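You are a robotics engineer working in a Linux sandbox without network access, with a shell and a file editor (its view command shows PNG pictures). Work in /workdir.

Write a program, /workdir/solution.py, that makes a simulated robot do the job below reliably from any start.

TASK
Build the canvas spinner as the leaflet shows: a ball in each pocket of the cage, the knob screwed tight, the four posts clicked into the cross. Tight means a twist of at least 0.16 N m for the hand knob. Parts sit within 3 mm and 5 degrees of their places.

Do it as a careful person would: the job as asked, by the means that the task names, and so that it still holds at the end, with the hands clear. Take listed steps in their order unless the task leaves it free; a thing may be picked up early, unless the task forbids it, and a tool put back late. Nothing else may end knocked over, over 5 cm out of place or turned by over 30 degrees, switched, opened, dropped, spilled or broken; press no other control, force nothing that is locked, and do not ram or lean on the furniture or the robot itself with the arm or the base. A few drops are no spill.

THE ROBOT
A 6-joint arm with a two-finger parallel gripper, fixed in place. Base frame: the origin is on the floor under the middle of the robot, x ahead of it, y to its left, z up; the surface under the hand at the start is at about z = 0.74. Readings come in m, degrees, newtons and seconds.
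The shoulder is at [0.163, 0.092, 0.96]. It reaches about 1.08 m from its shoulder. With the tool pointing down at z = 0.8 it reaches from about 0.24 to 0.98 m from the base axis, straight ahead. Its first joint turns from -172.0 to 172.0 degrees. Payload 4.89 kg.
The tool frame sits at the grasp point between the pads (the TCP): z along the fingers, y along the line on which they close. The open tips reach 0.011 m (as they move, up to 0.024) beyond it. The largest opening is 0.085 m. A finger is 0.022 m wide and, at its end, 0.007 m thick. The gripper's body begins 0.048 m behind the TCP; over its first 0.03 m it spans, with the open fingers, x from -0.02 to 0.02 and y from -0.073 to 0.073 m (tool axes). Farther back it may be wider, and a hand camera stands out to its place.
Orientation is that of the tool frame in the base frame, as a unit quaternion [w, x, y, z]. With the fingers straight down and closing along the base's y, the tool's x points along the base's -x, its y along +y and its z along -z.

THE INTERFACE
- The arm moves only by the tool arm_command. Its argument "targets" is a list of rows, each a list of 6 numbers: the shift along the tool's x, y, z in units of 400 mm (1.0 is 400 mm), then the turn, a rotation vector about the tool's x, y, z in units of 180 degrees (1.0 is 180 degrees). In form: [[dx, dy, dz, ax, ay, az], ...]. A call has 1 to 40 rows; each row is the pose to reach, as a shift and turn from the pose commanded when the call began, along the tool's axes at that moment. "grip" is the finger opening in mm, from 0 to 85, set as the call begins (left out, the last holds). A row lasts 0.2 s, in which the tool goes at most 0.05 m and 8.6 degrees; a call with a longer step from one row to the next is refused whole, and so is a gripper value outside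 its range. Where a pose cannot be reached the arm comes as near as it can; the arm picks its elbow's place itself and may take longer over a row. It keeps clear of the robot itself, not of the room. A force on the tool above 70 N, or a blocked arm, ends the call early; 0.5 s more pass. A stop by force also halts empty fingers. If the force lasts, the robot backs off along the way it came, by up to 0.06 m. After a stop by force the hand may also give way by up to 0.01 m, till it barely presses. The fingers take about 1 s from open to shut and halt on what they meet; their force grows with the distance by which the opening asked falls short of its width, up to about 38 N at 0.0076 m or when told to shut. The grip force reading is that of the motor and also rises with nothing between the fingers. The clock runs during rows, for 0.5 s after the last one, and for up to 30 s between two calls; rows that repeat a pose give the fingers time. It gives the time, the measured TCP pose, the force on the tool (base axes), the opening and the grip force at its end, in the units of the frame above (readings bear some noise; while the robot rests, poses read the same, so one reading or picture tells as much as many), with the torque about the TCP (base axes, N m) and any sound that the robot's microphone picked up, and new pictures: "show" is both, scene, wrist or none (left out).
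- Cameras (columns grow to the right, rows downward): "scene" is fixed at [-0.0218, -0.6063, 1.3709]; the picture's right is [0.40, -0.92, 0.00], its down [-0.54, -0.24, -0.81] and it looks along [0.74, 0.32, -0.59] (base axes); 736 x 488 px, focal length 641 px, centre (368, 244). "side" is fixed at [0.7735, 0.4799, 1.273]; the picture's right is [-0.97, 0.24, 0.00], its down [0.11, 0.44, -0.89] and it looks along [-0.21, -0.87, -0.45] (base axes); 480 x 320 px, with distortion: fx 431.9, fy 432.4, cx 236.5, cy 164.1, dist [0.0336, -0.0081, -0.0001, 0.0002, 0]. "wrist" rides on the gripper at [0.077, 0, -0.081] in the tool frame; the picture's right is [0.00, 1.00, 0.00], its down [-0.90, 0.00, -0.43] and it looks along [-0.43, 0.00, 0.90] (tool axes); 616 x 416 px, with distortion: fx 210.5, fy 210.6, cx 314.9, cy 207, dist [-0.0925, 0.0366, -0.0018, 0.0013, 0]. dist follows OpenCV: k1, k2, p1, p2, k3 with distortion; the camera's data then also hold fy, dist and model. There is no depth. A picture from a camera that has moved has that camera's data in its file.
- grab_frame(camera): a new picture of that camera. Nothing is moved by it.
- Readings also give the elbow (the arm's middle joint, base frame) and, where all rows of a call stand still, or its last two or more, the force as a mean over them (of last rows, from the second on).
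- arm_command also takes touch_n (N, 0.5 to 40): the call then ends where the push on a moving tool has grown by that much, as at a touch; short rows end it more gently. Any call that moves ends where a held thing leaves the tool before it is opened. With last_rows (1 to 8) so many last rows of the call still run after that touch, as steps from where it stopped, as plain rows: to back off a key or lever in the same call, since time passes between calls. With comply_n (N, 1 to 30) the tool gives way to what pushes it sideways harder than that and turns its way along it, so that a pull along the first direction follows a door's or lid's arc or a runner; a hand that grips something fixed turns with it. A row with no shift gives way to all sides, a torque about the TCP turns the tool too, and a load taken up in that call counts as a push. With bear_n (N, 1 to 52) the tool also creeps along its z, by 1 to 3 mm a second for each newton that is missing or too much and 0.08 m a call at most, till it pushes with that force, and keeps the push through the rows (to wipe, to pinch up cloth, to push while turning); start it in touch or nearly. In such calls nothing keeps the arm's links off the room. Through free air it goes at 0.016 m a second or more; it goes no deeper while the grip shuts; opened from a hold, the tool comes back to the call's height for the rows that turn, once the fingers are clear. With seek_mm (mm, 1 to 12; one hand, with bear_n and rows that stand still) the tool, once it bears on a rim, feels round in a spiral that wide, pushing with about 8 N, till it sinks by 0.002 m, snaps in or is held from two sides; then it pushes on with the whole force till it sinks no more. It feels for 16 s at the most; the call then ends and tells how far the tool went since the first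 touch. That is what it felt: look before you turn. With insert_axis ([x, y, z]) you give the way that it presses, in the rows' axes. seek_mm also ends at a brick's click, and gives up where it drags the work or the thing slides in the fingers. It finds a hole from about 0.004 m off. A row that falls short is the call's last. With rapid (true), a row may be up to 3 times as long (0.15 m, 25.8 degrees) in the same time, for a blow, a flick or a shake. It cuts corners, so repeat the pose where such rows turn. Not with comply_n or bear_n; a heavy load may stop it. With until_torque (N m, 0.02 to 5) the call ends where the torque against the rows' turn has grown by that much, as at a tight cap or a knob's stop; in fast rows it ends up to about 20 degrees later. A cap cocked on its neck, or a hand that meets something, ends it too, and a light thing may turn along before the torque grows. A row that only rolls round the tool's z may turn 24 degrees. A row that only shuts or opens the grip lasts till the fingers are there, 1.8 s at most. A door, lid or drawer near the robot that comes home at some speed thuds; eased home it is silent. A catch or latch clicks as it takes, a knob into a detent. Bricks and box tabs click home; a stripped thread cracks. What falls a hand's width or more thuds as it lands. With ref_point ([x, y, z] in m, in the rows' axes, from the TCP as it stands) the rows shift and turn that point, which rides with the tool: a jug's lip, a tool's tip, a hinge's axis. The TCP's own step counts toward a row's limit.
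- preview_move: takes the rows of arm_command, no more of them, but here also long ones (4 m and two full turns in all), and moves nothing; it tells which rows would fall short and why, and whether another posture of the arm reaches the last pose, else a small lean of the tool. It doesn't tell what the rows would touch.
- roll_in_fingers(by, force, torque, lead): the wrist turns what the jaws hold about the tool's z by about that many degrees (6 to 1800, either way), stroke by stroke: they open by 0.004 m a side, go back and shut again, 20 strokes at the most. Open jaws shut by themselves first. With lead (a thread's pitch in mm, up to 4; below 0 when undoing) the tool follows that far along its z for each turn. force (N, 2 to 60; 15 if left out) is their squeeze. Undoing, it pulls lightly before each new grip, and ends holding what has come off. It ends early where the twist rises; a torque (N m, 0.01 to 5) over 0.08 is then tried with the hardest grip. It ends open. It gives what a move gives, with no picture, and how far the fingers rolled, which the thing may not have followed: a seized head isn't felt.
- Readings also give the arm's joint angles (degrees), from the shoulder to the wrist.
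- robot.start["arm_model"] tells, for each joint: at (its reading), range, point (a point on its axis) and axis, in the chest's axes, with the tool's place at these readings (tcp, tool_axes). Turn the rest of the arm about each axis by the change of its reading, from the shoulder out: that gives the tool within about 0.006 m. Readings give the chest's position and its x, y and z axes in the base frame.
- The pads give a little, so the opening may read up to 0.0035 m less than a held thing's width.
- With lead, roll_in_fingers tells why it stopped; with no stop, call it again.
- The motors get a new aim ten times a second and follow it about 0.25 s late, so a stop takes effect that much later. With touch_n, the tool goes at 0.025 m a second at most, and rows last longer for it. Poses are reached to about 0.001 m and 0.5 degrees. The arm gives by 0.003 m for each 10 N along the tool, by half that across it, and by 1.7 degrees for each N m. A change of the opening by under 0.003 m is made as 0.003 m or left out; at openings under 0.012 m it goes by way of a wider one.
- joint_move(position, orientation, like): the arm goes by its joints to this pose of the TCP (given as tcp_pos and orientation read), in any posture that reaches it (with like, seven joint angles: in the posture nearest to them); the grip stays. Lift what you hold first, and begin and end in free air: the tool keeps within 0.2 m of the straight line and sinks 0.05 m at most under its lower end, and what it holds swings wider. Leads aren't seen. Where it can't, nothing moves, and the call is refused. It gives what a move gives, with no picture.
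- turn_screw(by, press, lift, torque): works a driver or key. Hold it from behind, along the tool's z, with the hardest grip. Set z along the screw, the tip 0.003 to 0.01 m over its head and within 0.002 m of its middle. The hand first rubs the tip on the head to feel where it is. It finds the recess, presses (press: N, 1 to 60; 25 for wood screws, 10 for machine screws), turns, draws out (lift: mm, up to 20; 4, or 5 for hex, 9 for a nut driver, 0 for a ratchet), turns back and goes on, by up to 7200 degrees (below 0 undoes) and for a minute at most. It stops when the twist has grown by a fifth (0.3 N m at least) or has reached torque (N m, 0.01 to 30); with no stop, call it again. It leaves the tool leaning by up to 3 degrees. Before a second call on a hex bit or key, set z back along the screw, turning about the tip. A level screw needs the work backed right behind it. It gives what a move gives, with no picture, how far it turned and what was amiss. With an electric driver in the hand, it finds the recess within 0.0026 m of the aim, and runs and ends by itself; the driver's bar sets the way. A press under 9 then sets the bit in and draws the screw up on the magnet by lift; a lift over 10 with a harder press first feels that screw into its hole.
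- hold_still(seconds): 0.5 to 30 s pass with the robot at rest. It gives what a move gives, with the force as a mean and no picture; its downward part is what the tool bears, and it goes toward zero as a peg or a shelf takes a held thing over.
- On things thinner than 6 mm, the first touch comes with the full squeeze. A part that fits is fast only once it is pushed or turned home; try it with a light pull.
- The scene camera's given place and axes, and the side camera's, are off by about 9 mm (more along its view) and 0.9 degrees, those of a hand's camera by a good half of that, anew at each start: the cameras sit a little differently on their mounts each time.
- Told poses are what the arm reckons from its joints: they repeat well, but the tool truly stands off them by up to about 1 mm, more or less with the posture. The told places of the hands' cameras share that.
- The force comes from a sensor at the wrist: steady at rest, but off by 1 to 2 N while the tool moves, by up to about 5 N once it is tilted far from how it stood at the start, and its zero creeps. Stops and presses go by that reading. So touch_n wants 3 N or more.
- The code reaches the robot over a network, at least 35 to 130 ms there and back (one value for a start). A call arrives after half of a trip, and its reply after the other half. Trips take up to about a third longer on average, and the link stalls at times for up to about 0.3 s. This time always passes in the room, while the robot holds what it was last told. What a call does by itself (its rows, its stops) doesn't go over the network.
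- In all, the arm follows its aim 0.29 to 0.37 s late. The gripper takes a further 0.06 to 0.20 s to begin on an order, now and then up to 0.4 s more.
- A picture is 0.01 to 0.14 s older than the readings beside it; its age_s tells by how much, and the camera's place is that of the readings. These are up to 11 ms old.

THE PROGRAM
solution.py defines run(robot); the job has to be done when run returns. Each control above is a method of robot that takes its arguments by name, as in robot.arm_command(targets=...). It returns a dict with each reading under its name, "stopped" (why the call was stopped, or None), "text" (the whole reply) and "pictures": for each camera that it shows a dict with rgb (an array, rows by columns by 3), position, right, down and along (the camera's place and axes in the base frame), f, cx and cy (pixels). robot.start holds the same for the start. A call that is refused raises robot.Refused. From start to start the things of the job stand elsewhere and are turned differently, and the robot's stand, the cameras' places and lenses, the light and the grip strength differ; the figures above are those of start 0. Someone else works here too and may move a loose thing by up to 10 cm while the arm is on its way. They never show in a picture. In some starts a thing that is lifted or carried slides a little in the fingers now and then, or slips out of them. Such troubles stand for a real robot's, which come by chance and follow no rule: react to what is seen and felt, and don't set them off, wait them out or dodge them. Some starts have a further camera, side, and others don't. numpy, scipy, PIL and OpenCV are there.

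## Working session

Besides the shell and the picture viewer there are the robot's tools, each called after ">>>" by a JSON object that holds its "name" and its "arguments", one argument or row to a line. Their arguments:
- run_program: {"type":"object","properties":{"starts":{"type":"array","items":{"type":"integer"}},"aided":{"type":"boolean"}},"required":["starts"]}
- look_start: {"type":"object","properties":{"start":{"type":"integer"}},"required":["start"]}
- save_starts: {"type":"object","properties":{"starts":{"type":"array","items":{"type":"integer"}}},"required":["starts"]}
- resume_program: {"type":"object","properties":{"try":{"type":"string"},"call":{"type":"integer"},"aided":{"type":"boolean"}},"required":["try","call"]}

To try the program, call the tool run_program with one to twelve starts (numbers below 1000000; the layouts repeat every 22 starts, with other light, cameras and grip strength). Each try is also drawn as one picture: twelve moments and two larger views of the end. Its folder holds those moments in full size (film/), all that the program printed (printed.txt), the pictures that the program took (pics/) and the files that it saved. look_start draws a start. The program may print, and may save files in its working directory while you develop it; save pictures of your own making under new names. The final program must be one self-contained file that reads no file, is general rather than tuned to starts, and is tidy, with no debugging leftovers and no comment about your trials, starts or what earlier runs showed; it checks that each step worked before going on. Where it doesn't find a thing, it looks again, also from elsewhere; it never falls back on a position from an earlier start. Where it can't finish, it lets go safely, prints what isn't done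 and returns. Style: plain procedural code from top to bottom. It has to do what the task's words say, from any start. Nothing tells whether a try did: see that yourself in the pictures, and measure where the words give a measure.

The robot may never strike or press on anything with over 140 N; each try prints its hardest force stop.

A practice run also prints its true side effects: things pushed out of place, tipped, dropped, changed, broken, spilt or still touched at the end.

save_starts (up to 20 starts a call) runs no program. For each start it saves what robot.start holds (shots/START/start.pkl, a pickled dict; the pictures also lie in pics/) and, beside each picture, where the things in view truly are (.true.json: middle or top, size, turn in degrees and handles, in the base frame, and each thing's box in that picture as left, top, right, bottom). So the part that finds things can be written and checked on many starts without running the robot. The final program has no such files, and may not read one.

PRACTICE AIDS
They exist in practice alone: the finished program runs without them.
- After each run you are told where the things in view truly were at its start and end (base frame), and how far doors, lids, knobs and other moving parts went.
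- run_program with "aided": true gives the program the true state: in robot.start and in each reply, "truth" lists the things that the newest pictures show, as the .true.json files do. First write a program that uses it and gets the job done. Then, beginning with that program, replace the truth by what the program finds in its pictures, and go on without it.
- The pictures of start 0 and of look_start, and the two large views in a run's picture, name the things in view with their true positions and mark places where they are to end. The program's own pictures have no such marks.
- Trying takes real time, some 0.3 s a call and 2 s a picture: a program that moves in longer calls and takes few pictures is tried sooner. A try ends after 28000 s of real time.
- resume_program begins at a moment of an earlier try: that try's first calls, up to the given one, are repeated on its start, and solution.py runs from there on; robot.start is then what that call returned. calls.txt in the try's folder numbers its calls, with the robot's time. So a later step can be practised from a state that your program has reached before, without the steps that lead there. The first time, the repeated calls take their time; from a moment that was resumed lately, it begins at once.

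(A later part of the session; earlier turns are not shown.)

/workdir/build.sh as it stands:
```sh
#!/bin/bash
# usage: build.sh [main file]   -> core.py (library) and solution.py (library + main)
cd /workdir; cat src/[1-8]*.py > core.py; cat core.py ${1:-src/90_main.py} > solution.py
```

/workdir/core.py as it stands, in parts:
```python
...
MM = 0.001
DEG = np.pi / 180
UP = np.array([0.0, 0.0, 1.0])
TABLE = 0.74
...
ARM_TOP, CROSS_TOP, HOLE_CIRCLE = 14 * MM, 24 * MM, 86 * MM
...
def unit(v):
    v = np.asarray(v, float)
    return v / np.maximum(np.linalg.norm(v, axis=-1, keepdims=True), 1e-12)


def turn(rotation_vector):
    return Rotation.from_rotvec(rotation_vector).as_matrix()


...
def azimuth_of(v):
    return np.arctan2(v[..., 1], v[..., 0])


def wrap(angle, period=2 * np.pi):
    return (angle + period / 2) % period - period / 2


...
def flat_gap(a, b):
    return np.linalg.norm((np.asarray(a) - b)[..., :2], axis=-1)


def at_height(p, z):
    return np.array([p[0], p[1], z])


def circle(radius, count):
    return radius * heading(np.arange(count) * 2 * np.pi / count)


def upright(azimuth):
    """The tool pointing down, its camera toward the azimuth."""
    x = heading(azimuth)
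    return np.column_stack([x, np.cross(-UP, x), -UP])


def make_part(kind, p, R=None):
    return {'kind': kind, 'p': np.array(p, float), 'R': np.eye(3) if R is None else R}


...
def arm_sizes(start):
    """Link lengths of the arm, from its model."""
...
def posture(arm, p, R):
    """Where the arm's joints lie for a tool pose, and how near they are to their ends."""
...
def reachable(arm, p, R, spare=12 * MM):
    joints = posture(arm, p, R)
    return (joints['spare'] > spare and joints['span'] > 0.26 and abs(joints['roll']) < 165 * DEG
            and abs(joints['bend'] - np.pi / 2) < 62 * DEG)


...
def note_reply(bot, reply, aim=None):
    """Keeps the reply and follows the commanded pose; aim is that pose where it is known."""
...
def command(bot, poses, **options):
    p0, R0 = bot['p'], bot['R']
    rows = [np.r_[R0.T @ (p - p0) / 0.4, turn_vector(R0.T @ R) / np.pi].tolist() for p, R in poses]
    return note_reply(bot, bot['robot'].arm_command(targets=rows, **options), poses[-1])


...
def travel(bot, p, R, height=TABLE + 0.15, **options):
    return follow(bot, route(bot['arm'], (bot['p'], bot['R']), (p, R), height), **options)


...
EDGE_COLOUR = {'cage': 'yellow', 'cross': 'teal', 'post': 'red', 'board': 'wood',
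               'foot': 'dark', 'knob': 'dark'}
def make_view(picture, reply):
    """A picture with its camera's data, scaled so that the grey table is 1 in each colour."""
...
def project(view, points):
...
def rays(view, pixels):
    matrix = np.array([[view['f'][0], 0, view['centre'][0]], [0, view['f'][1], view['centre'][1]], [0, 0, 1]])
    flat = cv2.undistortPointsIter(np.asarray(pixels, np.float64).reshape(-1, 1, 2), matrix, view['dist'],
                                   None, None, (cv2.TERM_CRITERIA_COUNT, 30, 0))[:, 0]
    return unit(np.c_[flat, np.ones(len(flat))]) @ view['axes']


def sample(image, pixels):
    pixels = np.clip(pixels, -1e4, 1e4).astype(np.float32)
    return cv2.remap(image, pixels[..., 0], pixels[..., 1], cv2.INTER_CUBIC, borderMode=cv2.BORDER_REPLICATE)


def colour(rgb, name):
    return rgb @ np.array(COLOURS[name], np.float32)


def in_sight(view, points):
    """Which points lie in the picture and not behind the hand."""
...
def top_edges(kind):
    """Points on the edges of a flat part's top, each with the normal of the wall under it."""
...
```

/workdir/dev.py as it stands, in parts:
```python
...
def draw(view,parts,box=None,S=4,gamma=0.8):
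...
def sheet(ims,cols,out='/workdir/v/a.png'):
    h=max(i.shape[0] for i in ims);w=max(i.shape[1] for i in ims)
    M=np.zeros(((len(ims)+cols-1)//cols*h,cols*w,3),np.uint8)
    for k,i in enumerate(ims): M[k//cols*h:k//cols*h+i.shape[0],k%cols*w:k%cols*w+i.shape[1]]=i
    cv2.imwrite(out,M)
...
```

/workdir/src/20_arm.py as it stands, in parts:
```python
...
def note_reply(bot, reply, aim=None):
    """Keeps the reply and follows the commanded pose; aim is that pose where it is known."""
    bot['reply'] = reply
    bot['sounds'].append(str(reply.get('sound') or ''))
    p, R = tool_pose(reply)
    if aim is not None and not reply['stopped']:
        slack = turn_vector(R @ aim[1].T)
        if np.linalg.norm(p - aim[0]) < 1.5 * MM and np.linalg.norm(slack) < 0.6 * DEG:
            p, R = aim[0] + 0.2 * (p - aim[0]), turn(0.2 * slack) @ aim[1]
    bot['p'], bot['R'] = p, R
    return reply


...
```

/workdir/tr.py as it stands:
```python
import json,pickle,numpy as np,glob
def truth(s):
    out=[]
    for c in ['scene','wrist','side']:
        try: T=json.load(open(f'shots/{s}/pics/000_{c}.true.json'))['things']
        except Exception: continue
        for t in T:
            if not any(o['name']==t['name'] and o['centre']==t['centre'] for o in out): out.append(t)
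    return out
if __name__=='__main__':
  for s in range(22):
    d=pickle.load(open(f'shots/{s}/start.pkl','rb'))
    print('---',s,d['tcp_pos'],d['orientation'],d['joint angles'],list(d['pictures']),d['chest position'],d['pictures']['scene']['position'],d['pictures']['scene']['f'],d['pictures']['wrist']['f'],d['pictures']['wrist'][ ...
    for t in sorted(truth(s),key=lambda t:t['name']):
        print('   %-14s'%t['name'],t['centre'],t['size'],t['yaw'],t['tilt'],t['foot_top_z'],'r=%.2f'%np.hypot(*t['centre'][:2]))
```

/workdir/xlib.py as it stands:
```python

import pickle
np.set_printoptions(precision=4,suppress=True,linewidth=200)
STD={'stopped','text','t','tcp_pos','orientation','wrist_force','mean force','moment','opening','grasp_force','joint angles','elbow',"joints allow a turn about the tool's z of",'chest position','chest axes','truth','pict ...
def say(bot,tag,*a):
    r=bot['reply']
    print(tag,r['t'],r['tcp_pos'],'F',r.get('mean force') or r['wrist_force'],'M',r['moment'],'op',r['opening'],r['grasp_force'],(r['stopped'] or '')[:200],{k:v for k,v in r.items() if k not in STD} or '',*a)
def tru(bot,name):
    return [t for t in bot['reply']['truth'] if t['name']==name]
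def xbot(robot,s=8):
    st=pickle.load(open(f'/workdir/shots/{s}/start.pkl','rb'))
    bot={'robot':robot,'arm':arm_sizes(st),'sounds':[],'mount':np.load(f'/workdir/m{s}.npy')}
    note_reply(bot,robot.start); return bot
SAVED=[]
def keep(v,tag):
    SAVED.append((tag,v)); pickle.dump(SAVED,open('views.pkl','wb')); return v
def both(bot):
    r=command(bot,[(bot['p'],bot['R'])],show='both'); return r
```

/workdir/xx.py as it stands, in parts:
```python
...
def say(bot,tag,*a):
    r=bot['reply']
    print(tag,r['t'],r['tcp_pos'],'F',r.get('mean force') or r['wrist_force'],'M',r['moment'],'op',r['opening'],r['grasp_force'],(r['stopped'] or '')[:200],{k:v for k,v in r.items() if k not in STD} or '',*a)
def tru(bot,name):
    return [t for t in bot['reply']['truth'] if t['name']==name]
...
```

View /workdir/start0/pics/000_scene.png

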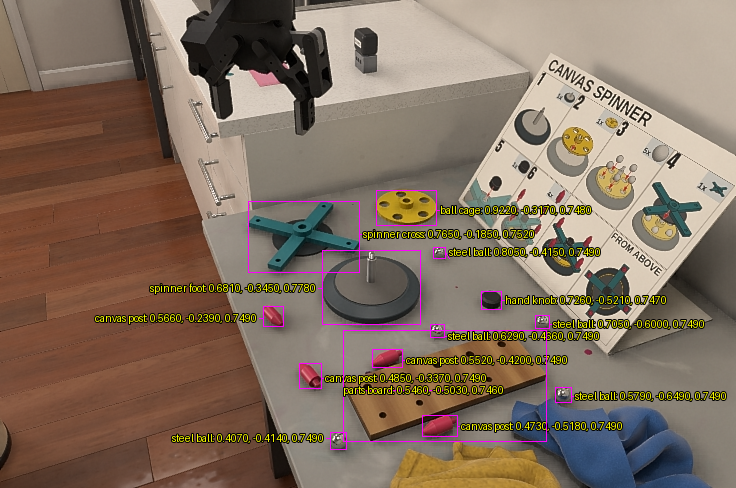

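```bash
cd /workdir && cat mont.py; cat tr2.py; python3 tr.py | head -60; nproc; free -g
```

```text
import sys,cv2,numpy as np
def mont(files,out,cols,scale=1):
    ims=[cv2.imread(f) for f in files]
    h=max(i.shape[0] for i in ims);w=max(i.shape[1] for i in ims)
    rows=(len(ims)+cols-1)//cols
    M=np.zeros((rows*h,cols*w,3),np.uint8)
    for k,i in enumerate(ims):
        M[k//cols*h:k//cols*h+i.shape[0],k%cols*w:k%cols*w+i.shape[1]]=i
    if scale!=1: M=cv2.resize(M,None,fx=scale,fy=scale,interpolation=cv2.INTER_CUBIC if scale>1 else cv2.INTER_AREA)
    cv2.imwrite(out,M)
if __name__=='__main__':
    mont(sys.argv[4:],sys.argv[1],int(sys.argv[2]),float(sys.argv[3]))
from tr import *
from scipy.spatial.transform import Rotation as R
np.set_printoptions(precision=3,suppress=True,linewidth=200)
names=set()
for s in range(22):
    d=pickle.load(open(f'shots/{s}/start.pkl','rb'))
    T=truth(s)
    q=d['orientation'];Rt=R.from_quat([q[1],q[2],q[3],q[0]]).as_matrix()
    w=d['pictures']['wrist']
    print('---',s,d['tcp_pos'],d['joint angles'],list(d['pictures']),'cam',Rt.T@(w['position']-d['tcp_pos']),Rt.T@w['along'],w['f'],w['cx'],w['cy'],w['dist'])
    g=lambda n:[t for t in T if t['name']==n]
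    print('  foot',g('spinner foot')[0]['centre'][:2],'cage',g('ball cage')[0]['centre'][:2],'cross',g('spinner cross')[0]['centre'][:2],'board',[(t['centre'][:2],t['yaw']) for t in g('parts board')], 'rmax %.2f'%max(np.hypot(*t['centre'][:2]) for t in T if t['name'] in('steel ball','canvas post','hand knob','ball cage')), 'nball',len(g('steel ball')),'npost',len(g('canvas post')))
    for t in T:
        if t['name'] in('steel ball','canvas post','hand knob') and (t['centre'][2]>0.7495 or t['tilt'] not in (0,90)): print('      ',t['name'],t['centre'],t['tilt'])
        if t['name'] not in names: names.add(t['name']); print('   NEW',t)
--- 0 [0.5029, -0.2921, 1.1015] [0.0, 0.0, 1.0, 0.0] [-48.0, 3.1, 0.0, 92.8, 96.0, 90.0, -48.0] ['scene', 'wrist', 'side'] [-0.0, 0.0, 0.96] [-0.0218 -0.6063  1.3709] 641.1 210.5 (416, 616, 3) (488, 736, 3)
   ball cage      [0.922, -0.317, 0.748] [0.11, 0.11, 0.017] -129.0 0 [0.74, 0.757] r=0.97
   canvas post    [0.552, -0.42, 0.749] [0.018, 0.018, 0.045] 141.0 90 [0.74, 0.758] r=0.69
   canvas post    [0.473, -0.518, 0.749] [0.018, 0.018, 0.045] 48.0 90 [0.739, 0.759] r=0.70
   canvas post    [0.485, -0.337, 0.749] [0.018, 0.018, 0.045] 57.0 90 [0.74, 0.758] r=0.59
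   canvas post    [0.566, -0.239, 0.749] [0.018, 0.018, 0.045] -121.0 90 [0.74, 0.758] r=0.61
   hand knob      [0.726, -0.521, 0.747] [0.03, 0.03, 0.014] 150.0 0 [0.74, 0.754] r=0.89
   parts board    [0.546, -0.503, 0.746] [0.09, 0.25, 0.013] -135.0 0 [0.74, 0.753] r=0.74
   spinner cross  [0.765, -0.185, 0.752] [0.2, 0.2, 0.024] -90.0 0 [0.74, 0.764] r=0.79
   spinner foot   [0.681, -0.345, 0.778] [0.15, 0.15, 0.077] -113.0 0 [0.74, 0.817] r=0.76
   steel ball     [0.407, -0.414, 0.749] [0.019, 0.019, 0.019] -74.0 0 [0.74, 0.759] r=0.58
   steel ball     [0.629, -0.466, 0.749] [0.019, 0.019, 0.019] -134.0 0 [0.74, 0.759] r=0.78
   steel ball     [0.705, -0.6, 0.749] [0.019, 0.019, 0.019] 42.0 0 [0.74, 0.759] r=0.93
   steel ball     [0.579, -0.649, 0.749] [0.019, 0.019, 0.019] 75.0 0 [0.74, 0.759] r=0.87
   steel ball     [0.805, -0.415, 0.749] [0.019, 0.019, 0.019] -137.0 0 [0.74, 0.759] r=0.91
--- 1 [0.188, 0.3986, 1.0162] [0.0, 0.0, 1.0, 0.0] [53.5, -10.4, 0.0, 118.2, 107.7, 90.0, 53.6] ['scene', 'wrist', 'side'] [-0.0001, 0.0002, 0.96] [0.6295 0.8946 1.5965] 584.4 210.5 (416, 616, 3) (488, 736, 3)
   ball cage      [-0.126, 0.686, 0.748] [0.11, 0.11, 0.017] 71.0 0 [0.74, 0.757] r=0.70
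   canvas post    [0.329, 0.72, 0.749] [0.018, 0.018, 0.045] -79.0 90 [0.74, 0.758] r=0.79
   canvas post    [-0.004, 0.909, 0.749] [0.018, 0.018, 0.045] 171.0 90 [0.739, 0.759] r=0.91
   canvas post    [0.089, 0.977, 0.749] [0.018, 0.018, 0.045] -87.0 90 [0.74, 0.758] r=0.98
   canvas post    [0.425, 0.806, 0.749] [0.018, 0.018, 0.045] 143.0 90 [0.74, 0.758] r=0.91
   hand knob      [0.165, 0.621, 0.747] [0.03, 0.03, 0.014] 6.0 0 [0.74, 0.754] r=0.64
   spinner cross  [0.006, 0.509, 0.752] [0.2, 0.2, 0.024] 144.0 0 [0.74, 0.764] r=0.51
   spinner foot   [0.052, 0.794, 0.778] [0.15, 0.15, 0.077] -40.0 0 [0.74, 0.817] r=0.80
   steel ball     [0.117, 0.906, 0.762] [0.019, 0.019, 0.019] -48.0 0 [0.753, 0.772] r=0.91
   steel ball     [0.158, 0.709, 0.749] [0.019, 0.019, 0.019] 105.0 0 [0.74, 0.759] r=0.73
   steel ball     [0.24, 0.693, 0.749] [0.019, 0.019, 0.019] 35.0 0 [0.74, 0.759] r=0.73
   steel ball     [0.202, 0.65, 0.749] [0.019, 0.019, 0.019] -27.0 0 [0.74, 0.759] r=0.68
   steel ball     [0.39, 0.759, 0.749] [0.019, 0.019, 0.019] 9.0 0 [0.74, 0.759] r=0.85
--- 2 [0.055, 0.4482, 1.0227] [0.0, 0.0, 1.0, 0.0] [73.2, -6.3, 0.0, 113.7, 107.5, 90.0, 73.3] ['scene', 'wrist', 'side'] [0.0001, 0.0, 0.96] [1.0255 0.0107 1.8819] 670.4 210.5 (416, 616, 3) (488, 736, 3)
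   ball cage      [0.289, 0.517, 0.748] [0.11, 0.11, 0.017] 94.0 0 [0.74, 0.757] r=0.59
   canvas post    [0.577, 0.474, 0.749] [0.018, 0.018, 0.045] 169.0 90 [0.74, 0.758] r=0.75
   canvas post    [0.723, 0.264, 0.749] [0.018, 0.018, 0.045] -130.0 90 [0.739, 0.759] r=0.77
   canvas post    [0.471, 0.505, 0.749] [0.018, 0.018, 0.045] -54.0 90 [0.74, 0.758] r=0.69
   canvas post    [0.493, 0.439, 0.749] [0.018, 0.018, 0.045] 83.0 90 [0.74, 0.758] r=0.66
   date stamp     [0.02, 0.6, 0.948] [0.05, 0.034, 0.076] 0.0 0 [0.91, 0.986] r=0.60
   hand knob      [0.58, 0.583, 0.747] [0.03, 0.03, 0.014] 29.0 0 [0.74, 0.754] r=0.82
   label card     [-0.03, 0.42, 0.911] [0.127, 0.076, 0.002] 0.0 0 [0.909, 0.913] r=0.42
   spinner cross  [0.338, 0.302, 0.752] [0.2, 0.2, 0.024] 178.0 0 [0.74, 0.764] r=0.45
   spinner foot   [0.534, 0.328, 0.778] [0.15, 0.15, 0.077] -89.0 0 [0.74, 0.817] r=0.63
   steel ball     [0.386, 0.539, 0.749] [0.019, 0.019, 0.019] -152.0 0 [0.74, 0.759] r=0.66
   steel ball     [0.577, 0.651, 0.749] [0.019, 0.019, 0.019] -140.0 0 [0.74, 0.759] r=0.87
   steel ball     [0.641, 0.277, 0.749] [0.019, 0.019, 0.019] 69.0 0 [0.74, 0.759] r=0.70
   steel ball     [0.461, 0.586, 0.749] [0.019, 0.019, 0.019] 28.0 0 [0.74, 0.759] r=0.75
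   steel ball     [0.356, 0.625, 0.749] [0.019, 0.019, 0.019] -56.0 0 [0.74, 0.759] r=0.72
2
               total        used        free      shared  buff/cache   available
Mem:               3           0           3           0           0           3
Swap:              0           0           0Traceback (most recent call last):
  File "/workdir/tr.py", line 15, in <module>
    print('   %-14s'%t['name'],t['centre'],t['size'],t['yaw'],t['tilt'],t['foot_top_z'],'r=%.2f'%np.hypot(*t['centre'][:2]))
                                           ~^^^^^^^^
KeyError: 'size'
```

>>> {"name": "save_starts", "arguments": {
  "starts": [100,101,102,103,104,105,106,107,108,109,110,111,112,113,114,115,116,117,118,119]
}}

```text
shots/100: start.pkl, pics/000_scene.true.json, pics/000_wrist.true.json, pics/000_side.true.json
shots/101: start.pkl, pics/000_scene.true.json, pics/000_wrist.true.json, pics/000_side.true.json
shots/102: start.pkl, pics/000_scene.true.json, pics/000_wrist.true.json, pics/000_side.true.json
shots/103: start.pkl, pics/000_scene.true.json, pics/000_wrist.true.json, pics/000_side.true.json
shots/104: start.pkl, pics/000_scene.true.json, pics/000_wrist.true.json, pics/000_side.true.json
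shots/105: start.pkl, pics/000_scene.true.json, pics/000_wrist.true.json, pics/000_side.true.json
shots/106: start.pkl, pics/000_scene.true.json, pics/000_wrist.true.json, pics/000_side.true.json
shots/107: start.pkl, pics/000_scene.true.json, pics/000_wrist.true.json, pics/000_side.true.json
shots/108: start.pkl, pics/000_scene.true.json, pics/000_wrist.true.json, pics/000_side.true.json
shots/109: start.pkl, pics/000_scene.true.json, pics/000_wrist.true.json, pics/000_side.true.json
shots/110: start.pkl, pics/000_scene.true.json, pics/000_wrist.true.json, pics/000_side.true.json
shots/111: start.pkl, pics/000_scene.true.json, pics/000_wrist.true.json, pics/000_side.true.json
shots/112: start.pkl, pics/000_scene.true.json, pics/000_wrist.true.json, pics/000_side.true.json
shots/113: start.pkl, pics/000_scene.true.json, pics/000_wrist.true.json, pics/000_side.true.json
shots/114: start.pkl, pics/000_scene.true.json, pics/000_wrist.true.json, pics/000_side.true.json
shots/115: start.pkl, pics/000_scene.true.json, pics/000_wrist.true.json, pics/000_side.true.json
shots/116: start.pkl, pics/000_scene.true.json, pics/000_wrist.true.json, pics/000_side.true.json
shots/117: start.pkl, pics/000_scene.true.json, pics/000_wrist.true.json, pics/000_side.true.json
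shots/118: start.pkl, pics/000_scene.true.json, pics/000_wrist.true.json, pics/000_side.true.json
shots/119: start.pkl, pics/000_scene.true.json, pics/000_wrist.true.json, pics/000_side.true.json
```

```bash
cd /workdir && python3 mont.py v/a.png 4 0.62 $(for s in 1 2 3 4 5 6 7 9 10 11 12 13 14 15 16 17 18 19 20 21; do echo shots/$s/pics/000_scene.png; done)
```

```text
(no output)
```

View /workdir/v/a.png

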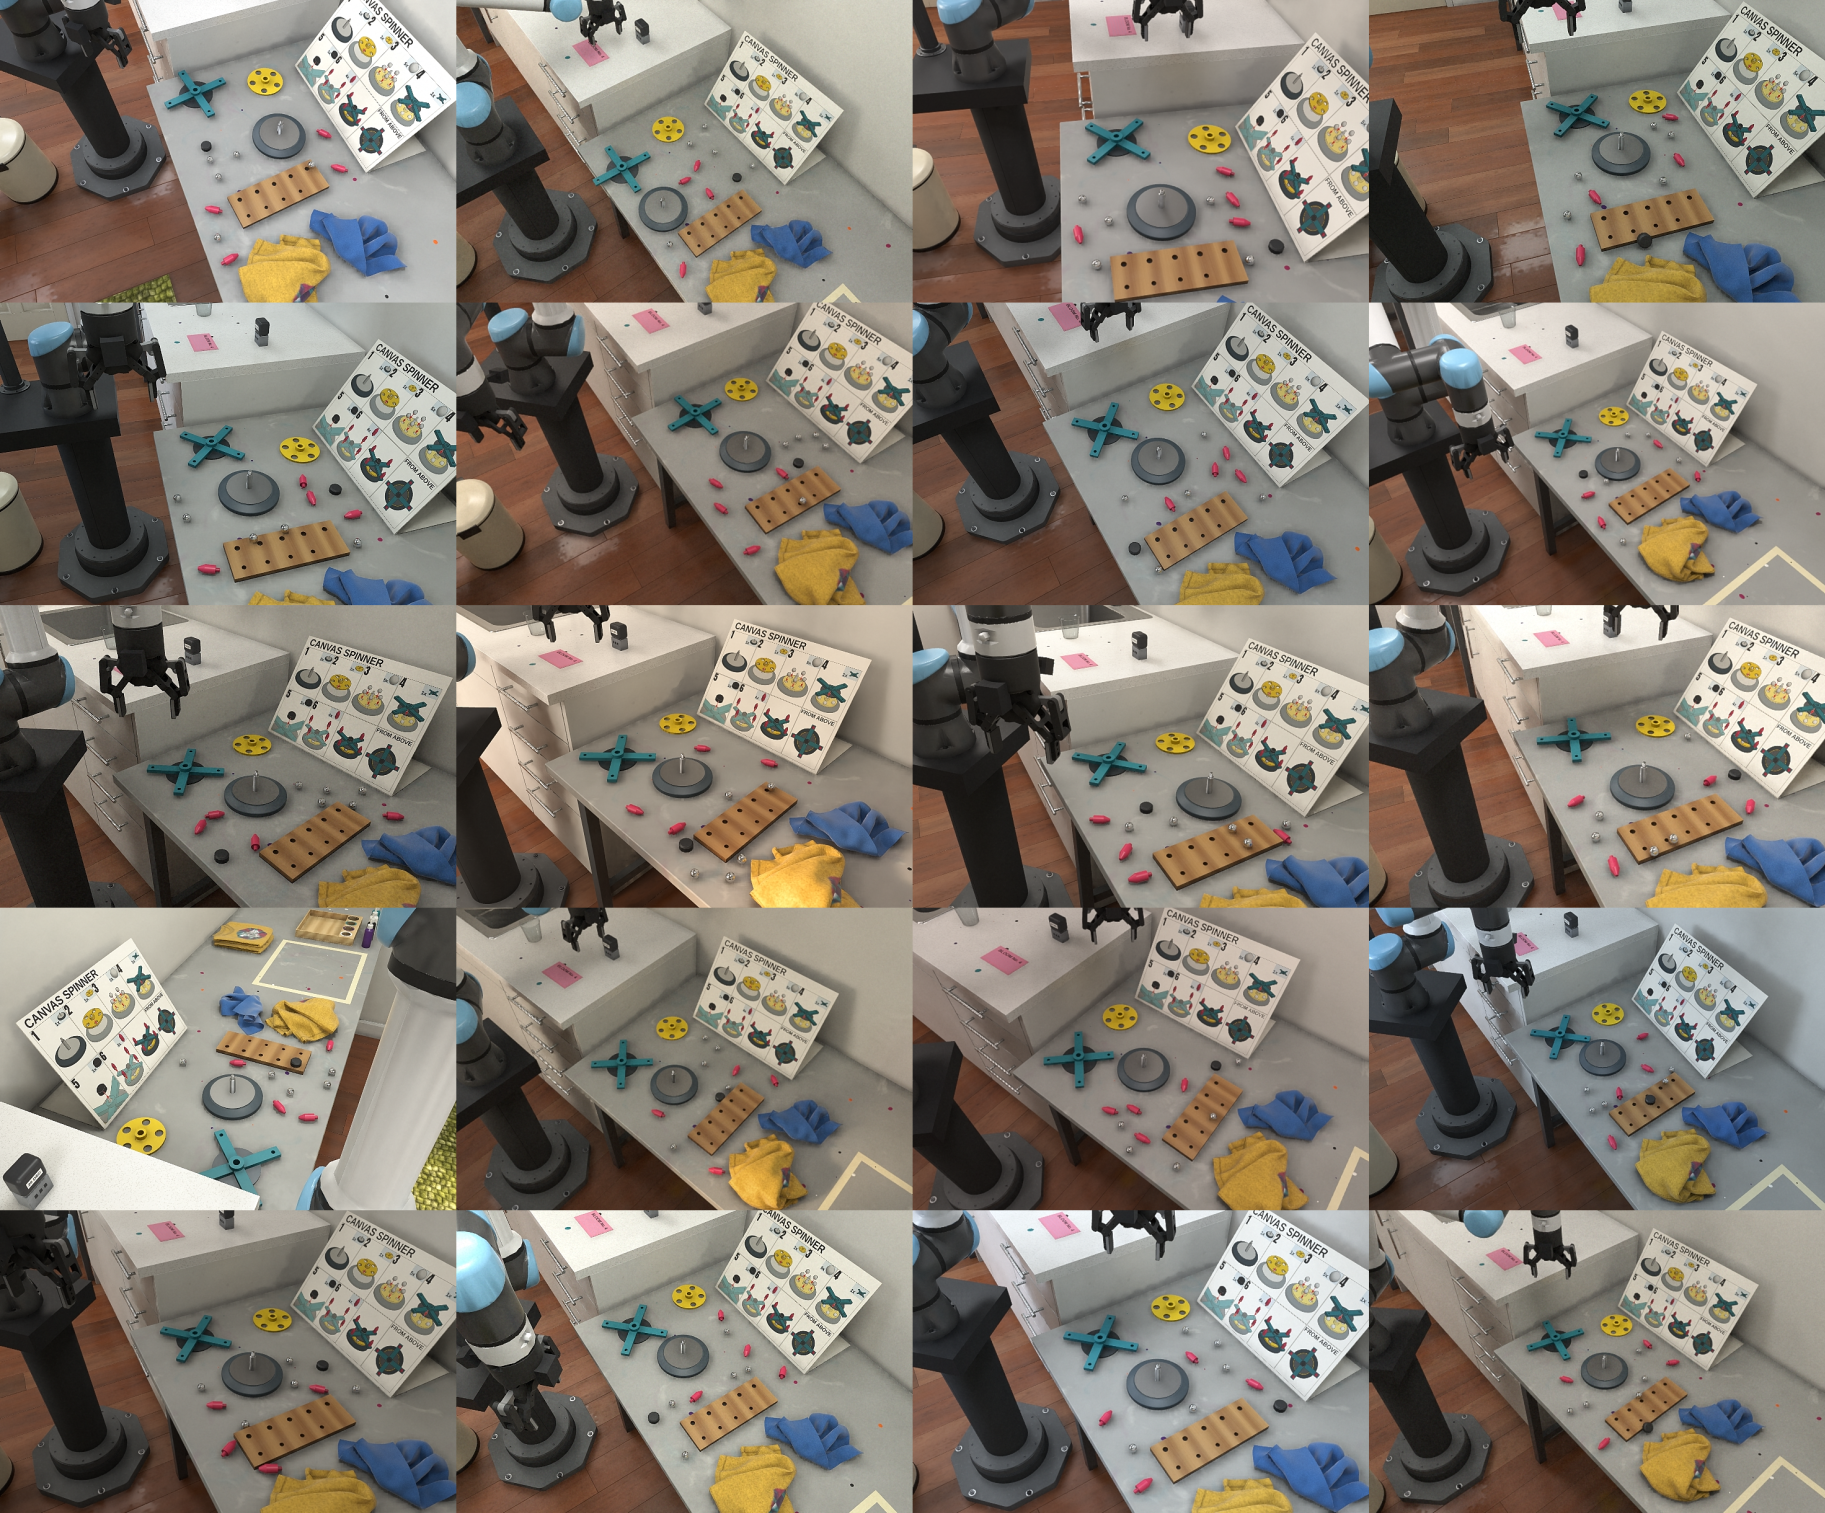

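```bash
cd /workdir && sed -i "s/reply.get('sound')/reply.get('heard')/" src/20_arm.py && cat > src/40_find.py <<'EOF'

# ---------------------------------------------------------------- finding things

def grid(centre, half, cell):
    """The places of a square map: rows go along x, columns along y."""
    steps = np.arange(-half, half + cell / 2, cell)
    return np.stack(np.meshgrid(steps, steps, [0.0], indexing='ij'), -1)[:, :, 0] + centre


def clear_pixels(view):
    """A picture that is 1 where the view is not blocked by the hand."""
    if 'clear' not in view:
        height, width = view['rgb'].shape[:2]
        pixels = np.stack(np.meshgrid(np.arange(1.5, width, 4), np.arange(1.5, height, 4)), -1)
        seen = in_sight(view, view['eye'] + rays(view, pixels)).reshape(pixels.shape[:2])
        view['clear'] = cv2.resize(cv2.erode(seen.astype(np.float32), np.ones((3, 3))), (width, height))
    return view['clear']


def mosaic(views, images, places):
    """The mean of the images as they fall on the places, sharper views counting more, and where any does."""
    total, weights = 0, 1e-6
    for view, image in zip(views, images):
        pixels = project(view, places)
        way = places - view['eye']
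        weight = (sample(clear_pixels(view), pixels) > 0.5) * -way[..., 2] / np.linalg.norm(way, axis=-1) ** 3
        total, weights = total + weight * sample(image, pixels), weights + weight
    return (total / weights).astype(np.float32), weights > 1e-3


def stencil(kind):
    """Pairs of places just inside and outside a lying part, seen from above, and the turns to try."""
    if kind == 'cross':
        points, walls = top_edges(kind)
        keep = (np.linalg.norm(points, axis=1) > 0.06) & (flat_gap(np.abs(points).max(1)[:, None] * [1, 0], [HOLE_CIRCLE, 0]) > -1)
        keep &= np.abs(points[:, :2]).min(1) > 11 * MM
        points, walls = points[keep][::3], walls[keep][::3]
        return points - 10 * MM * walls, points + 14 * MM * walls, np.arange(0, 90, 10) * DEG
    if kind == 'board':
        points, walls = (a[::5] for a in top_edges(kind))
        return points - 8 * MM * walls, points + 14 * MM * walls, np.arange(0, 180, 6) * DEG
    inner, outer, height = {'foot': (66, 86, 14), 'cage': (48, 66, 6)}[kind]
    return circle(inner * MM, 24) + height * MM * UP, circle(outer * MM, 24), [0.0]


def spots(kind, views, centre, half, count=4):
    """The likeliest places of a part within a square of the table, as parts with a 'score'."""
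    inside, outside, turns = stencil(kind)
    cell = 4 * MM
    places = grid(at_height(centre, TABLE + inside[0, 2]), half, cell)
    image, seen = mosaic(views, [colour(v['rgb'], EDGE_COLOUR[kind]) for v in views], places)
    pad = 40
    image, seen = np.pad(cv2.GaussianBlur(image, (0, 0), 0.7), pad), np.pad(seen, pad)
    scores = []
    for yaw in turns:
        total = 0
        for pair in np.round(np.stack([inside, outside], 1) @ turn(yaw * UP).T / cell).astype(int) + pad:
            a, b = ((slice(i, i + len(places)), slice(j, j + len(places))) for i, j, _ in pair)
            total = total + np.clip((image[a] - image[b]) / 0.25, -0.5, 1) * (seen[a] & seen[b])
        scores.append(total / len(inside))
    best, found = np.max(scores, 0), []
    for _ in range(count):
        i, j = np.unravel_index(best.argmax(), best.shape)
        yaw = turns[int(np.argmax([s[i, j] for s in scores]))]
        found.append(dict(make_part(kind, at_height(places[i, j], TABLE), turn(yaw * UP)), score=best[i, j]))
        best[flat_gap(places, places[i, j]) < 0.06] = -1
    return found
EOF
./build.sh && cat > t1.py <<'EOF'
from dev import *
from tr import truth
import time
N={'foot':'spinner foot','cage':'ball cage','cross':'spinner cross','board':'parts board'}
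for s in list(range(22))+list(range(100,120)):
    st=pickle.load(open(f'shots/{s}/start.pkl','rb')); T=truth(s); t0=time.time()
    v=make_view(st['pictures']['scene'],st); out=''
    for k,n in N.items():
        c=[t for t in T if t['name']==n][0]['centre']
        S=spots(k,[v],np.zeros(3),1.15,2)
        out+=' | %s '%k+' '.join('%.2f@%3d'%(p['score'],flat_gap(p['p'],c)*1000) for p in S)
    print(s,out,'%.1fs'%(time.time()-t0))
EOF
python3 t1.py
```

```text
0  | foot 0.88@ 38 0.71@252 | cage 1.00@ 47 0.74@395 | cross 1.00@ 46 0.51@ 93 | board 0.88@ 37 0.54@ 56 0.9sTraceback (most recent call last):
  File "/workdir/t1.py", line 9, in <module>
    c=[t for t in T if t['name']==n][0]['centre']
      ~~~~~~~~~~~~~~~~~~~~~~~~~~~~~~^^^
IndexError: list index out of range
```

```bash
cd /workdir && sed -i "s/c=\[t for t in T if t\['name'\]==n\]\[0\]\['centre'\]/c=([t for t in T if t['name']==n]+[{'centre':[0,0,0]}])[0]['centre']/" t1.py && python3 t1.py
```

```text
0  | foot 0.88@ 38 0.71@252 | cage 1.00@ 47 0.74@395 | cross 1.00@ 46 0.51@ 93 | board 0.88@ 37 0.54@ 56 0.9s
1  | foot 0.98@ 16 0.72@342 | cage 1.00@ 26 0.71@336 | cross 1.00@ 19 0.53@ 71 | board 0.99@868 0.66@894 0.7s
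2  | foot 0.99@ 38 0.86@389 | cage 1.00@ 36 0.69@554 | cross 1.00@ 35 0.48@ 79 | board 1.00@783 0.77@151 0.8s
3  | foot 0.98@ 12 0.68@289 | cage 1.00@ 13 0.68@368 | cross 1.00@ 10 0.54@131 | board 0.89@875 0.61@494 0.8s
4  | foot 0.69@286 0.67@ 32 | cage 0.93@ 54 0.71@368 | cross 0.99@ 42 0.58@336 | board 1.00@ 31 0.62@ 46 0.8s
5  | foot 1.00@ 43 0.63@234 | cage 1.00@ 42 0.67@345 | cross 1.00@ 41 0.56@292 | board 0.98@806 0.80@157 0.8s
6  | foot 0.98@ 18 0.65@605 | cage 0.99@ 34 0.77@402 | cross 1.00@ 29 0.59@524 | board 1.00@915 0.72@421 0.8s
7  | foot 0.99@  9 0.77@423 | cage 1.00@ 17 0.71@421 | cross 1.00@ 14 0.56@132 | board 1.00@892 0.80@261 0.8s
8  | foot 0.85@ 21 0.68@137 | cage 1.00@ 18 0.70@390 | cross 1.00@ 18 0.57@282 | board 1.00@ 12 0.81@678 0.9s
9  | foot 0.99@  6 0.80@668 | cage 1.00@ 12 0.67@368 | cross 1.00@  4 0.56@514 | board 1.00@862 0.69@991 0.8s
10  | foot 0.99@  4 0.64@809 | cage 1.00@  7 0.73@369 | cross 1.00@  1 0.61@543 | board 1.00@  9 0.60@396 0.8s
11  | foot 0.86@ 10 0.72@419 | cage 1.00@  9 0.66@469 | cross 1.00@ 13 0.53@317 | board 1.00@862 0.61@630 0.9s
12  | foot 1.00@ 29 0.60@227 | cage 1.00@ 28 0.68@450 | cross 1.00@ 25 0.61@649 | board 0.95@ 14 0.63@1047 0.8s
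13  | foot 0.98@ 15 0.65@228 | cage 0.99@ 26 0.73@353 | cross 1.00@ 25 0.57@351 | board 1.00@ 16 0.79@495 0.9s
14  | foot 0.91@ 13 0.78@358 | cage 0.94@ 11 0.73@395 | cross 0.78@ 10 0.57@441 | board 0.99@720 0.61@768 0.8s
15  | foot 0.97@ 19 0.75@433 | cage 1.00@ 13 0.68@390 | cross 1.00@ 14 0.52@329 | board 1.00@826 0.67@881 0.8s
16  | foot 0.99@ 16 0.82@399 | cage 1.00@ 23 0.77@389 | cross 1.00@ 21 0.53@500 | board 1.00@786 0.60@597 0.8s
17  | foot 0.87@ 15 0.72@959 | cage 1.00@ 28 0.74@407 | cross 1.00@ 26 0.58@449 | board 0.99@905 0.70@332 0.8s
18  | foot 0.93@ 17 0.65@409 | cage 1.00@ 32 0.73@346 | cross 1.00@ 32 0.53@511 | board 0.97@829 0.63@878 0.8s
19  | foot 0.96@ 16 0.85@415 | cage 1.00@ 12 0.73@406 | cross 1.00@ 18 0.54@163 | board 0.99@775 0.67@358 0.8s
20  | foot 1.00@ 30 0.64@226 | cage 1.00@ 30 0.74@428 | cross 1.00@ 30 0.53@543 | board 1.00@ 25 0.80@480 0.8s
21  | foot 0.99@ 16 0.65@1085 | cage 0.99@ 34 0.75@311 | cross 1.00@ 36 0.52@514 | board 1.00@898 0.65@862 0.8s
100  | foot 0.95@ 10 0.60@344 | cage 1.00@ 11 0.67@394 | cross 1.00@  8 0.52@163 | board 0.98@736 0.79@289 0.8s
101  | foot 1.00@ 24 0.82@381 | cage 1.00@ 22 0.75@379 | cross 1.00@ 25 0.53@542 | board 0.98@777 0.66@829 0.8s
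102  | foot 0.96@  7 0.75@397 | cage 0.87@  2 0.74@388 | cross 1.00@ 12 0.54@519 | board 0.97@  6 0.80@459 0.8s
103  | foot 0.98@ 17 0.79@412 | cage 1.00@ 11 0.68@374 | cross 1.00@  9 0.51@964 | board 1.00@808 0.70@318 0.8s
104  | foot 0.83@ 37 0.70@415 | cage 0.95@ 59 0.74@369 | cross 1.00@ 52 0.53@515 | board 1.00@799 0.64@318 0.8s
105  | foot 0.89@ 29 0.61@110 | cage 1.00@ 28 0.76@396 | cross 1.00@ 30 0.59@538 | board 0.98@924 0.71@900 0.8s
106  | foot 0.90@  6 0.69@299 | cage 1.00@ 13 0.73@355 | cross 1.00@ 15 0.50@151 | board 0.95@838 0.60@887 0.8s
107  | foot 0.95@ 10 0.83@436 | cage 1.00@  4 0.73@417 | cross 1.00@  3 0.48@550 | board 1.00@796 0.70@374 0.8s
108  | foot 1.00@  9 0.80@399 | cage 0.99@ 20 0.74@389 | cross 1.00@ 19 0.53@511 | board 1.00@770 0.77@259 0.7s
109  | foot 0.96@ 16 0.64@366 | cage 1.00@  5 0.73@339 | cross 1.00@  4 0.56@155 | board 1.00@915 0.64@736 0.8s
110  | foot 0.92@  9 0.68@237 | cage 1.00@  4 0.75@389 | cross 1.00@  4 0.53@132 | board 0.87@738 0.67@905 0.8s
111  | foot 1.00@ 25 0.75@1757 | cage 1.00@ 17 0.74@365 | cross 1.00@ 23 0.56@132 | board 0.97@893 0.69@917 0.8s
112  | foot 0.88@  4 0.61@886 | cage 0.99@ 19 0.71@357 | cross 1.00@ 15 0.52@510 | board 1.00@ 19 0.81@379 0.8s
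113  | foot 1.00@ 31 0.63@260 | cage 1.00@ 33 0.68@394 | cross 0.99@ 37 0.54@315 | board 0.83@896 0.58@781 0.8s
114  | foot 0.99@ 14 0.73@410 | cage 1.00@  4 0.69@403 | cross 1.00@  7 0.64@305 | board 1.00@819 0.65@771 0.8s
115  | foot 0.99@ 18 0.76@277 | cage 1.00@ 21 0.70@310 | cross 1.00@ 18 0.52@285 | board 1.00@791 0.69@834 0.8s
116  | foot 1.00@ 23 0.65@480 | cage 1.00@ 14 0.78@437 | cross 1.00@ 15 0.57@542 | board 1.00@932 0.65@182 0.8s
117  | foot 0.91@ 18 0.68@475 | cage 1.00@ 24 0.73@401 | cross 1.00@ 22 0.50@134 | board 1.00@ 21 0.59@586 0.8s
118  | foot 0.88@ 19 0.66@653 | cage 1.00@ 26 0.69@387 | cross 1.00@ 22 0.52@330 | board 1.00@826 0.63@795 0.9s
119  | foot 1.00@ 22 0.67@468 | cage 1.00@ 26 0.68@364 | cross 1.00@ 21 0.55@482 | board 1.00@849 0.68@878 0.8s
```

```bash
cd /workdir && python3 - <<'EOF'
import re
s=open('src/40_find.py').read()
s=s.replace("""        keep = (np.linalg.norm(points, axis=1) > 0.06) & (flat_gap(np.abs(points).max(1)[:, None] * [1, 0], [HOLE_CIRCLE, 0]) > -1)
        keep &= np.abs(points[:, :2]).min(1) > 11 * MM
""","""        keep = (flat_gap(points, 0) > 0.06) & (np.abs(points[:, :2]).min(1) > 11 * MM)
""")
open('src/40_find.py','w').write(s)
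EOF
cat > x4.py <<'EOF'
def run(robot):
    st=robot.start
    bot={'robot':robot,'arm':arm_sizes(st),'sounds':[],'mount':np.zeros(6)}; note_reply(bot,st); arm=bot['arm']
    LOG=[]
    def shot(tag):
        r=command(bot,[(bot['p'],bot['R'])],show='wrist'); pic=r['pictures']['wrist']
        LOG.append((tag,pic,{k:v for k,v in r.items() if k not in('pictures','text')})); return make_view(pic,r)
    v=make_view(st['pictures']['scene'],st)
    mid=np.median([spots(k,[v],np.zeros(3),1.15,1)[0]['p'] for k in('foot','cage','cross','board')],0)
    def rolled(p,roll):
        az=azimuth_of(p-arm['shoulder']); return min((upright(a) for a in np.arange(360)*DEG),key=lambda R:abs(wrap(posture(arm,p,R)['roll']-roll)))
    p=at_height(mid,1.08); ok=travel(bot,p,rolled(p,-135*DEG),height=1.12); w=shot('high')
    foot=spots('foot',[w],mid,.3,1)[0]; print(ok,'foot',foot['p'],foot['score'],[t['centre'] for t in tru(bot,'spinner foot')])
    V=[]
    for roll in(-135,-45,45,135):
        R=rolled(foot['p'],roll*DEG)
        for s in(-1,1):
            p=at_height(foot['p'],.98)+R[:,0]*.06+R[:,1]*.025*s
            if not travel(bot,p,R): say(bot,'stop')
            V.append(shot('ring'))
    cross=spots('cross',V,foot['p'],.45,1)[0]; print('cross',cross['p'],cross['score'],[t['centre'] for t in tru(bot,'spinner cross')])
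    for roll in(135,45,-45,-135):
        p=at_height(cross['p'],.81)
        if not travel(bot,p,rolled(p,roll*DEG),height=.81 if roll!=135 else .95): say(bot,'stop')
        shot('cal')
    T=[]
    for _,_,r in LOG[::-1]:
        for t in r['truth']:
            if t['name'] in('steel ball','canvas post','hand knob') and all(flat_gap(t['centre'],np.array(o['centre']))>.01 for o in T): T.append(t)
    T.sort(key=lambda t:azimuth_of(np.array(t['centre'])-foot['p']))
    for t in T:
        c=np.array(t['centre']); az=azimuth_of(foot['p']-c); out=unit((c-arm['shoulder'])*[1,1,0])
        for lean,d in itertools.product(range(0,40,5),(0,30,-30)):
            R=turn(np.cross(-UP,out)*lean*DEG)@upright(az+d*DEG); p=c-R[:,2]*.075
            if reachable(arm,p,R): break
        if not travel(bot,p,R,height=.87,grip=45): say(bot,'stop')
        shot(t['name'])
    pickle.dump(LOG,open('log.pkl','wb'))
EOF
cat xlib.py x4.py > xx.py; ./build.sh xx.py
```

```text
(no output)
```

>>> {"name": "run_program", "arguments": {
  "starts": [0,4],
  "aided": true
}}

```text
start 0: the program ran to its end; ended at 88 s after 48 calls; force stops 0; side effects: none; picture: runs/009_start0/film.png
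truly, at the start (base frame, m): spinner foot middle [0.681, -0.345, 0.778], turned -113.0 degrees; ball cage middle [0.922, -0.317, 0.748], turned -129.0 degrees; spinner cross middle [0.765, -0.185, 0.752], turned -90.0 degrees; steel ball middle [0.407, -0.414, 0.749], turned -74.0 degrees; steel ball middle [0.629, -0.466, 0.749], turned -134.0 degrees; steel ball middle [0.705, -0.6, 0.749], turned 42.0 degrees; steel ball middle [0.579, -0.649, 0.749], turned 75.0 degrees; steel ball middle [0.805, -0.415, 0.749], turned -137.0 degrees; hand knob middle [0.726, -0.521, 0.747], turned 150.0 degrees; canvas post middle [0.552, -0.42, 0.749], turned 141.0 degrees; canvas post middle [0.473, -0.518, 0.749], turned 48.0 degrees; canvas post middle [0.485, -0.337, 0.749], turned 57.0 degrees; canvas post middle [0.566, -0.239, 0.749], turned -121.0 degrees; parts board middle [0.546, -0.503, 0.746], turned -135.0 degrees
truly, at the end (base frame, m): spinner foot middle [0.681, -0.345, 0.778], turned -113.0 degrees; ball cage middle [0.922, -0.317, 0.748], turned -129.0 degrees; spinner cross middle [0.765, -0.185, 0.752], turned -90.0 degrees; steel ball middle [0.407, -0.414, 0.749], turned -74.0 degrees; steel ball middle [0.629, -0.466, 0.749], turned -134.0 degrees; steel ball middle [0.705, -0.6, 0.749], turned 42.0 degrees; steel ball middle [0.579, -0.649, 0.749], turned 75.0 degrees; steel ball middle [0.805, -0.415, 0.749], turned -137.0 degrees; hand knob middle [0.726, -0.521, 0.747], turned 150.0 degrees; canvas post middle [0.552, -0.42, 0.749], turned 141.0 degrees; canvas post middle [0.473, -0.518, 0.749], turned 48.0 degrees; canvas post middle [0.485, -0.337, 0.749], turned 57.0 degrees; canvas post middle [0.566, -0.239, 0.749], turned -121.0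 degrees; parts board middle [0.546, -0.503, 0.746], turned -135.0 degrees; yellow t-shirt middle [0.357, -0.586, 0.762], its own corners (two of the hem, then the upper outer ends) [[0.376, -0.534, 0.743], [0.359, -0.593, 0.742], [0.29, -0.565, 0.741], [0.469, -0.636, 0.741]], the middle of its top edge [0.35, -0.643, 0.742], 22% lying open; blue cloth middle [0.515, -0.711, 0.757], its own corners [[0.54, -0.722, 0.741], [0.493, -0.828, 0.763], [0.559, -0.695, 0.767], [0.554, -0.596, 0.742]], 31% lying open
True foot [ 0.682 -0.35   0.74 ] 0.9778281 [[0.681, -0.345, 0.778]]
cross [ 0.76  -0.184  0.74 ] 1.0 [[0.765, -0.185, 0.752]]

start 4: the program ran to its end; ended at 92 s after 48 calls; force stops 0; side effects: none; picture: runs/009_start4/film.png
truly, at the start (base frame, m): spinner foot middle [0.22, 0.695, 0.778], turned 1.0 degrees; ball cage middle [0.035, 0.839, 0.748], turned 2.0 degrees; spinner cross middle [0.04, 0.622, 0.752], turned 45.0 degrees; steel ball middle [0.268, 0.572, 0.749], turned 42.0 degrees; steel ball middle [0.372, 0.523, 0.749], turned -33.0 degrees; steel ball middle [0.339, 0.761, 0.749], turned 157.0 degrees; steel ball middle [0.148, 0.813, 0.749], turned 113.0 degrees; steel ball middle [0.197, 0.843, 0.749], turned 163.0 degrees; hand knob middle [0.481, 0.661, 0.755], turned -33.0 degrees; canvas post middle [0.341, 0.594, 0.749], turned 18.0 degrees; canvas post middle [0.473, 0.528, 0.749], turned -104.0 degrees; canvas post middle [0.287, 0.826, 0.749], turned 4.0 degrees; canvas post middle [0.128, 0.871, 0.749], turned 60.0 degrees; parts board middle [0.428, 0.697, 0.746], turned 0.0 degrees
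truly, at the end (base frame, m): spinner foot middle [0.188, 0.637, 0.778], turned 0.0 degrees; ball cage middle [0.035, 0.839, 0.748], turned 2.0 degrees; spinner cross middle [0.04, 0.622, 0.752], turned 45.0 degrees; steel ball middle [0.268, 0.572, 0.749], turned 42.0 degrees; steel ball middle [0.372, 0.523, 0.749], turned -33.0 degrees; steel ball middle [0.339, 0.761, 0.749], turned 157.0 degrees; steel ball middle [0.148, 0.813, 0.749], turned 113.0 degrees; steel ball middle [0.197, 0.843, 0.749], turned 163.0 degrees; hand knob middle [0.481, 0.661, 0.755], turned -33.0 degrees; canvas post middle [0.341, 0.594, 0.749], turned 18.0 degrees; canvas post middle [0.473, 0.528, 0.749], turned -104.0 degrees; canvas post middle [0.287, 0.826, 0.749], turned 4.0 degrees; canvas post middle [0.128, 0.871, 0.749], turned 60.0 degrees; spinner leaflet middle [0.23, 1.036, 0.873], turned 0.0 degrees; parts board middle [0.428, 0.697, 0.746], turned 0.0 degrees; date stamp middle [-0.23, 0.85, 0.948], turned 0.0 degrees
True foot [0.208 0.694 0.74 ] 0.6666667 [[0.22, 0.695, 0.778]]
cross [0.046 0.624 0.74 ] 0.95236826 [[0.04, 0.622, 0.752]]
```

```bash
cd /workdir && cat >> dev.py <<'EOF'
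def load(s):
    f=sorted(glob.glob(f'/workdir/runs/*_start{s}/log.pkl'))[-1]
    return [dict(make_view(p,r),tag=t,truth=r['truth'],t=r['t']) for t,p,r in pickle.load(open(f,'rb'))]
EOF
cat > t2.py <<'EOF'
from dev import *
V=load(4)
for v in V: print(v['tag'],v['t'],v['tool'][0],[t['centre'] for t in v['truth'] if t['name']=='spinner foot'])
sheet([draw(v,[],S=1) for v in (V[1],V[3],V[5],V[7],V[9],V[13])],3)
EOF
python3 t2.py
```

```text
high 9.7 [-0.0045  0.6775  1.0799] [[0.22, 0.695, 0.778]]
ring 13.2 [0.2538 0.7396 0.9804] [[0.22, 0.695, 0.778]]
ring 15.6 [0.2725 0.693  0.98  ] [[0.22, 0.695, 0.778]]
ring 20.1 [0.254  0.648  0.9796] [[0.22, 0.695, 0.778]]
ring 22.4 [0.2073 0.6288 0.9802] [[0.22, 0.695, 0.778]]
ring 27.0 [0.1615 0.6486 0.98  ] [[0.22, 0.695, 0.778]]
ring 29.3 [0.1431 0.6952 0.9799] [[0.22, 0.695, 0.778]]
ring 33.9 [0.1622 0.74   0.9799] [[0.22, 0.695, 0.778]]
ring 36.2 [0.2091 0.7591 0.9804] [[0.22, 0.695, 0.778]]
cal 40.2 [0.0459 0.6239 0.8098] [[0.22, 0.695, 0.778]]
cal 44.7 [0.0459 0.6242 0.8099] [[0.22, 0.695, 0.778]]
cal 49.3 [0.0459 0.6242 0.81  ] [[0.22, 0.695, 0.778]]
cal 53.6 [0.0469 0.6241 0.8097] [[0.22, 0.695, 0.778]]
steel ball 64.3 [0.268  0.5722 0.824 ] [[0.188, 0.637, 0.778]]
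steel ball 67.4 [0.3722 0.5234 0.8242] [[0.188, 0.637, 0.778]]
canvas post 70.3 [0.341 0.594 0.824] [[0.188, 0.637, 0.778]]
canvas post 73.4 [0.473  0.528  0.8238] [[0.188, 0.637, 0.778]]
hand knob 76.5 [0.4813 0.6611 0.8303] [[0.188, 0.637, 0.778]]
steel ball 79.9 [0.3389 0.7616 0.8244] [[0.188, 0.637, 0.778]]
canvas post 83.2 [0.2873 0.8263 0.8243] [[0.188, 0.637, 0.778]]
steel ball 86.5 [0.1967 0.8426 0.824 ] [[0.188, 0.637, 0.778]]
canvas post 89.4 [0.1275 0.8712 0.8241] [[0.188, 0.637, 0.778]]
steel ball 92.1 [0.1482 0.8128 0.8236] [[0.188, 0.637, 0.778]]
```

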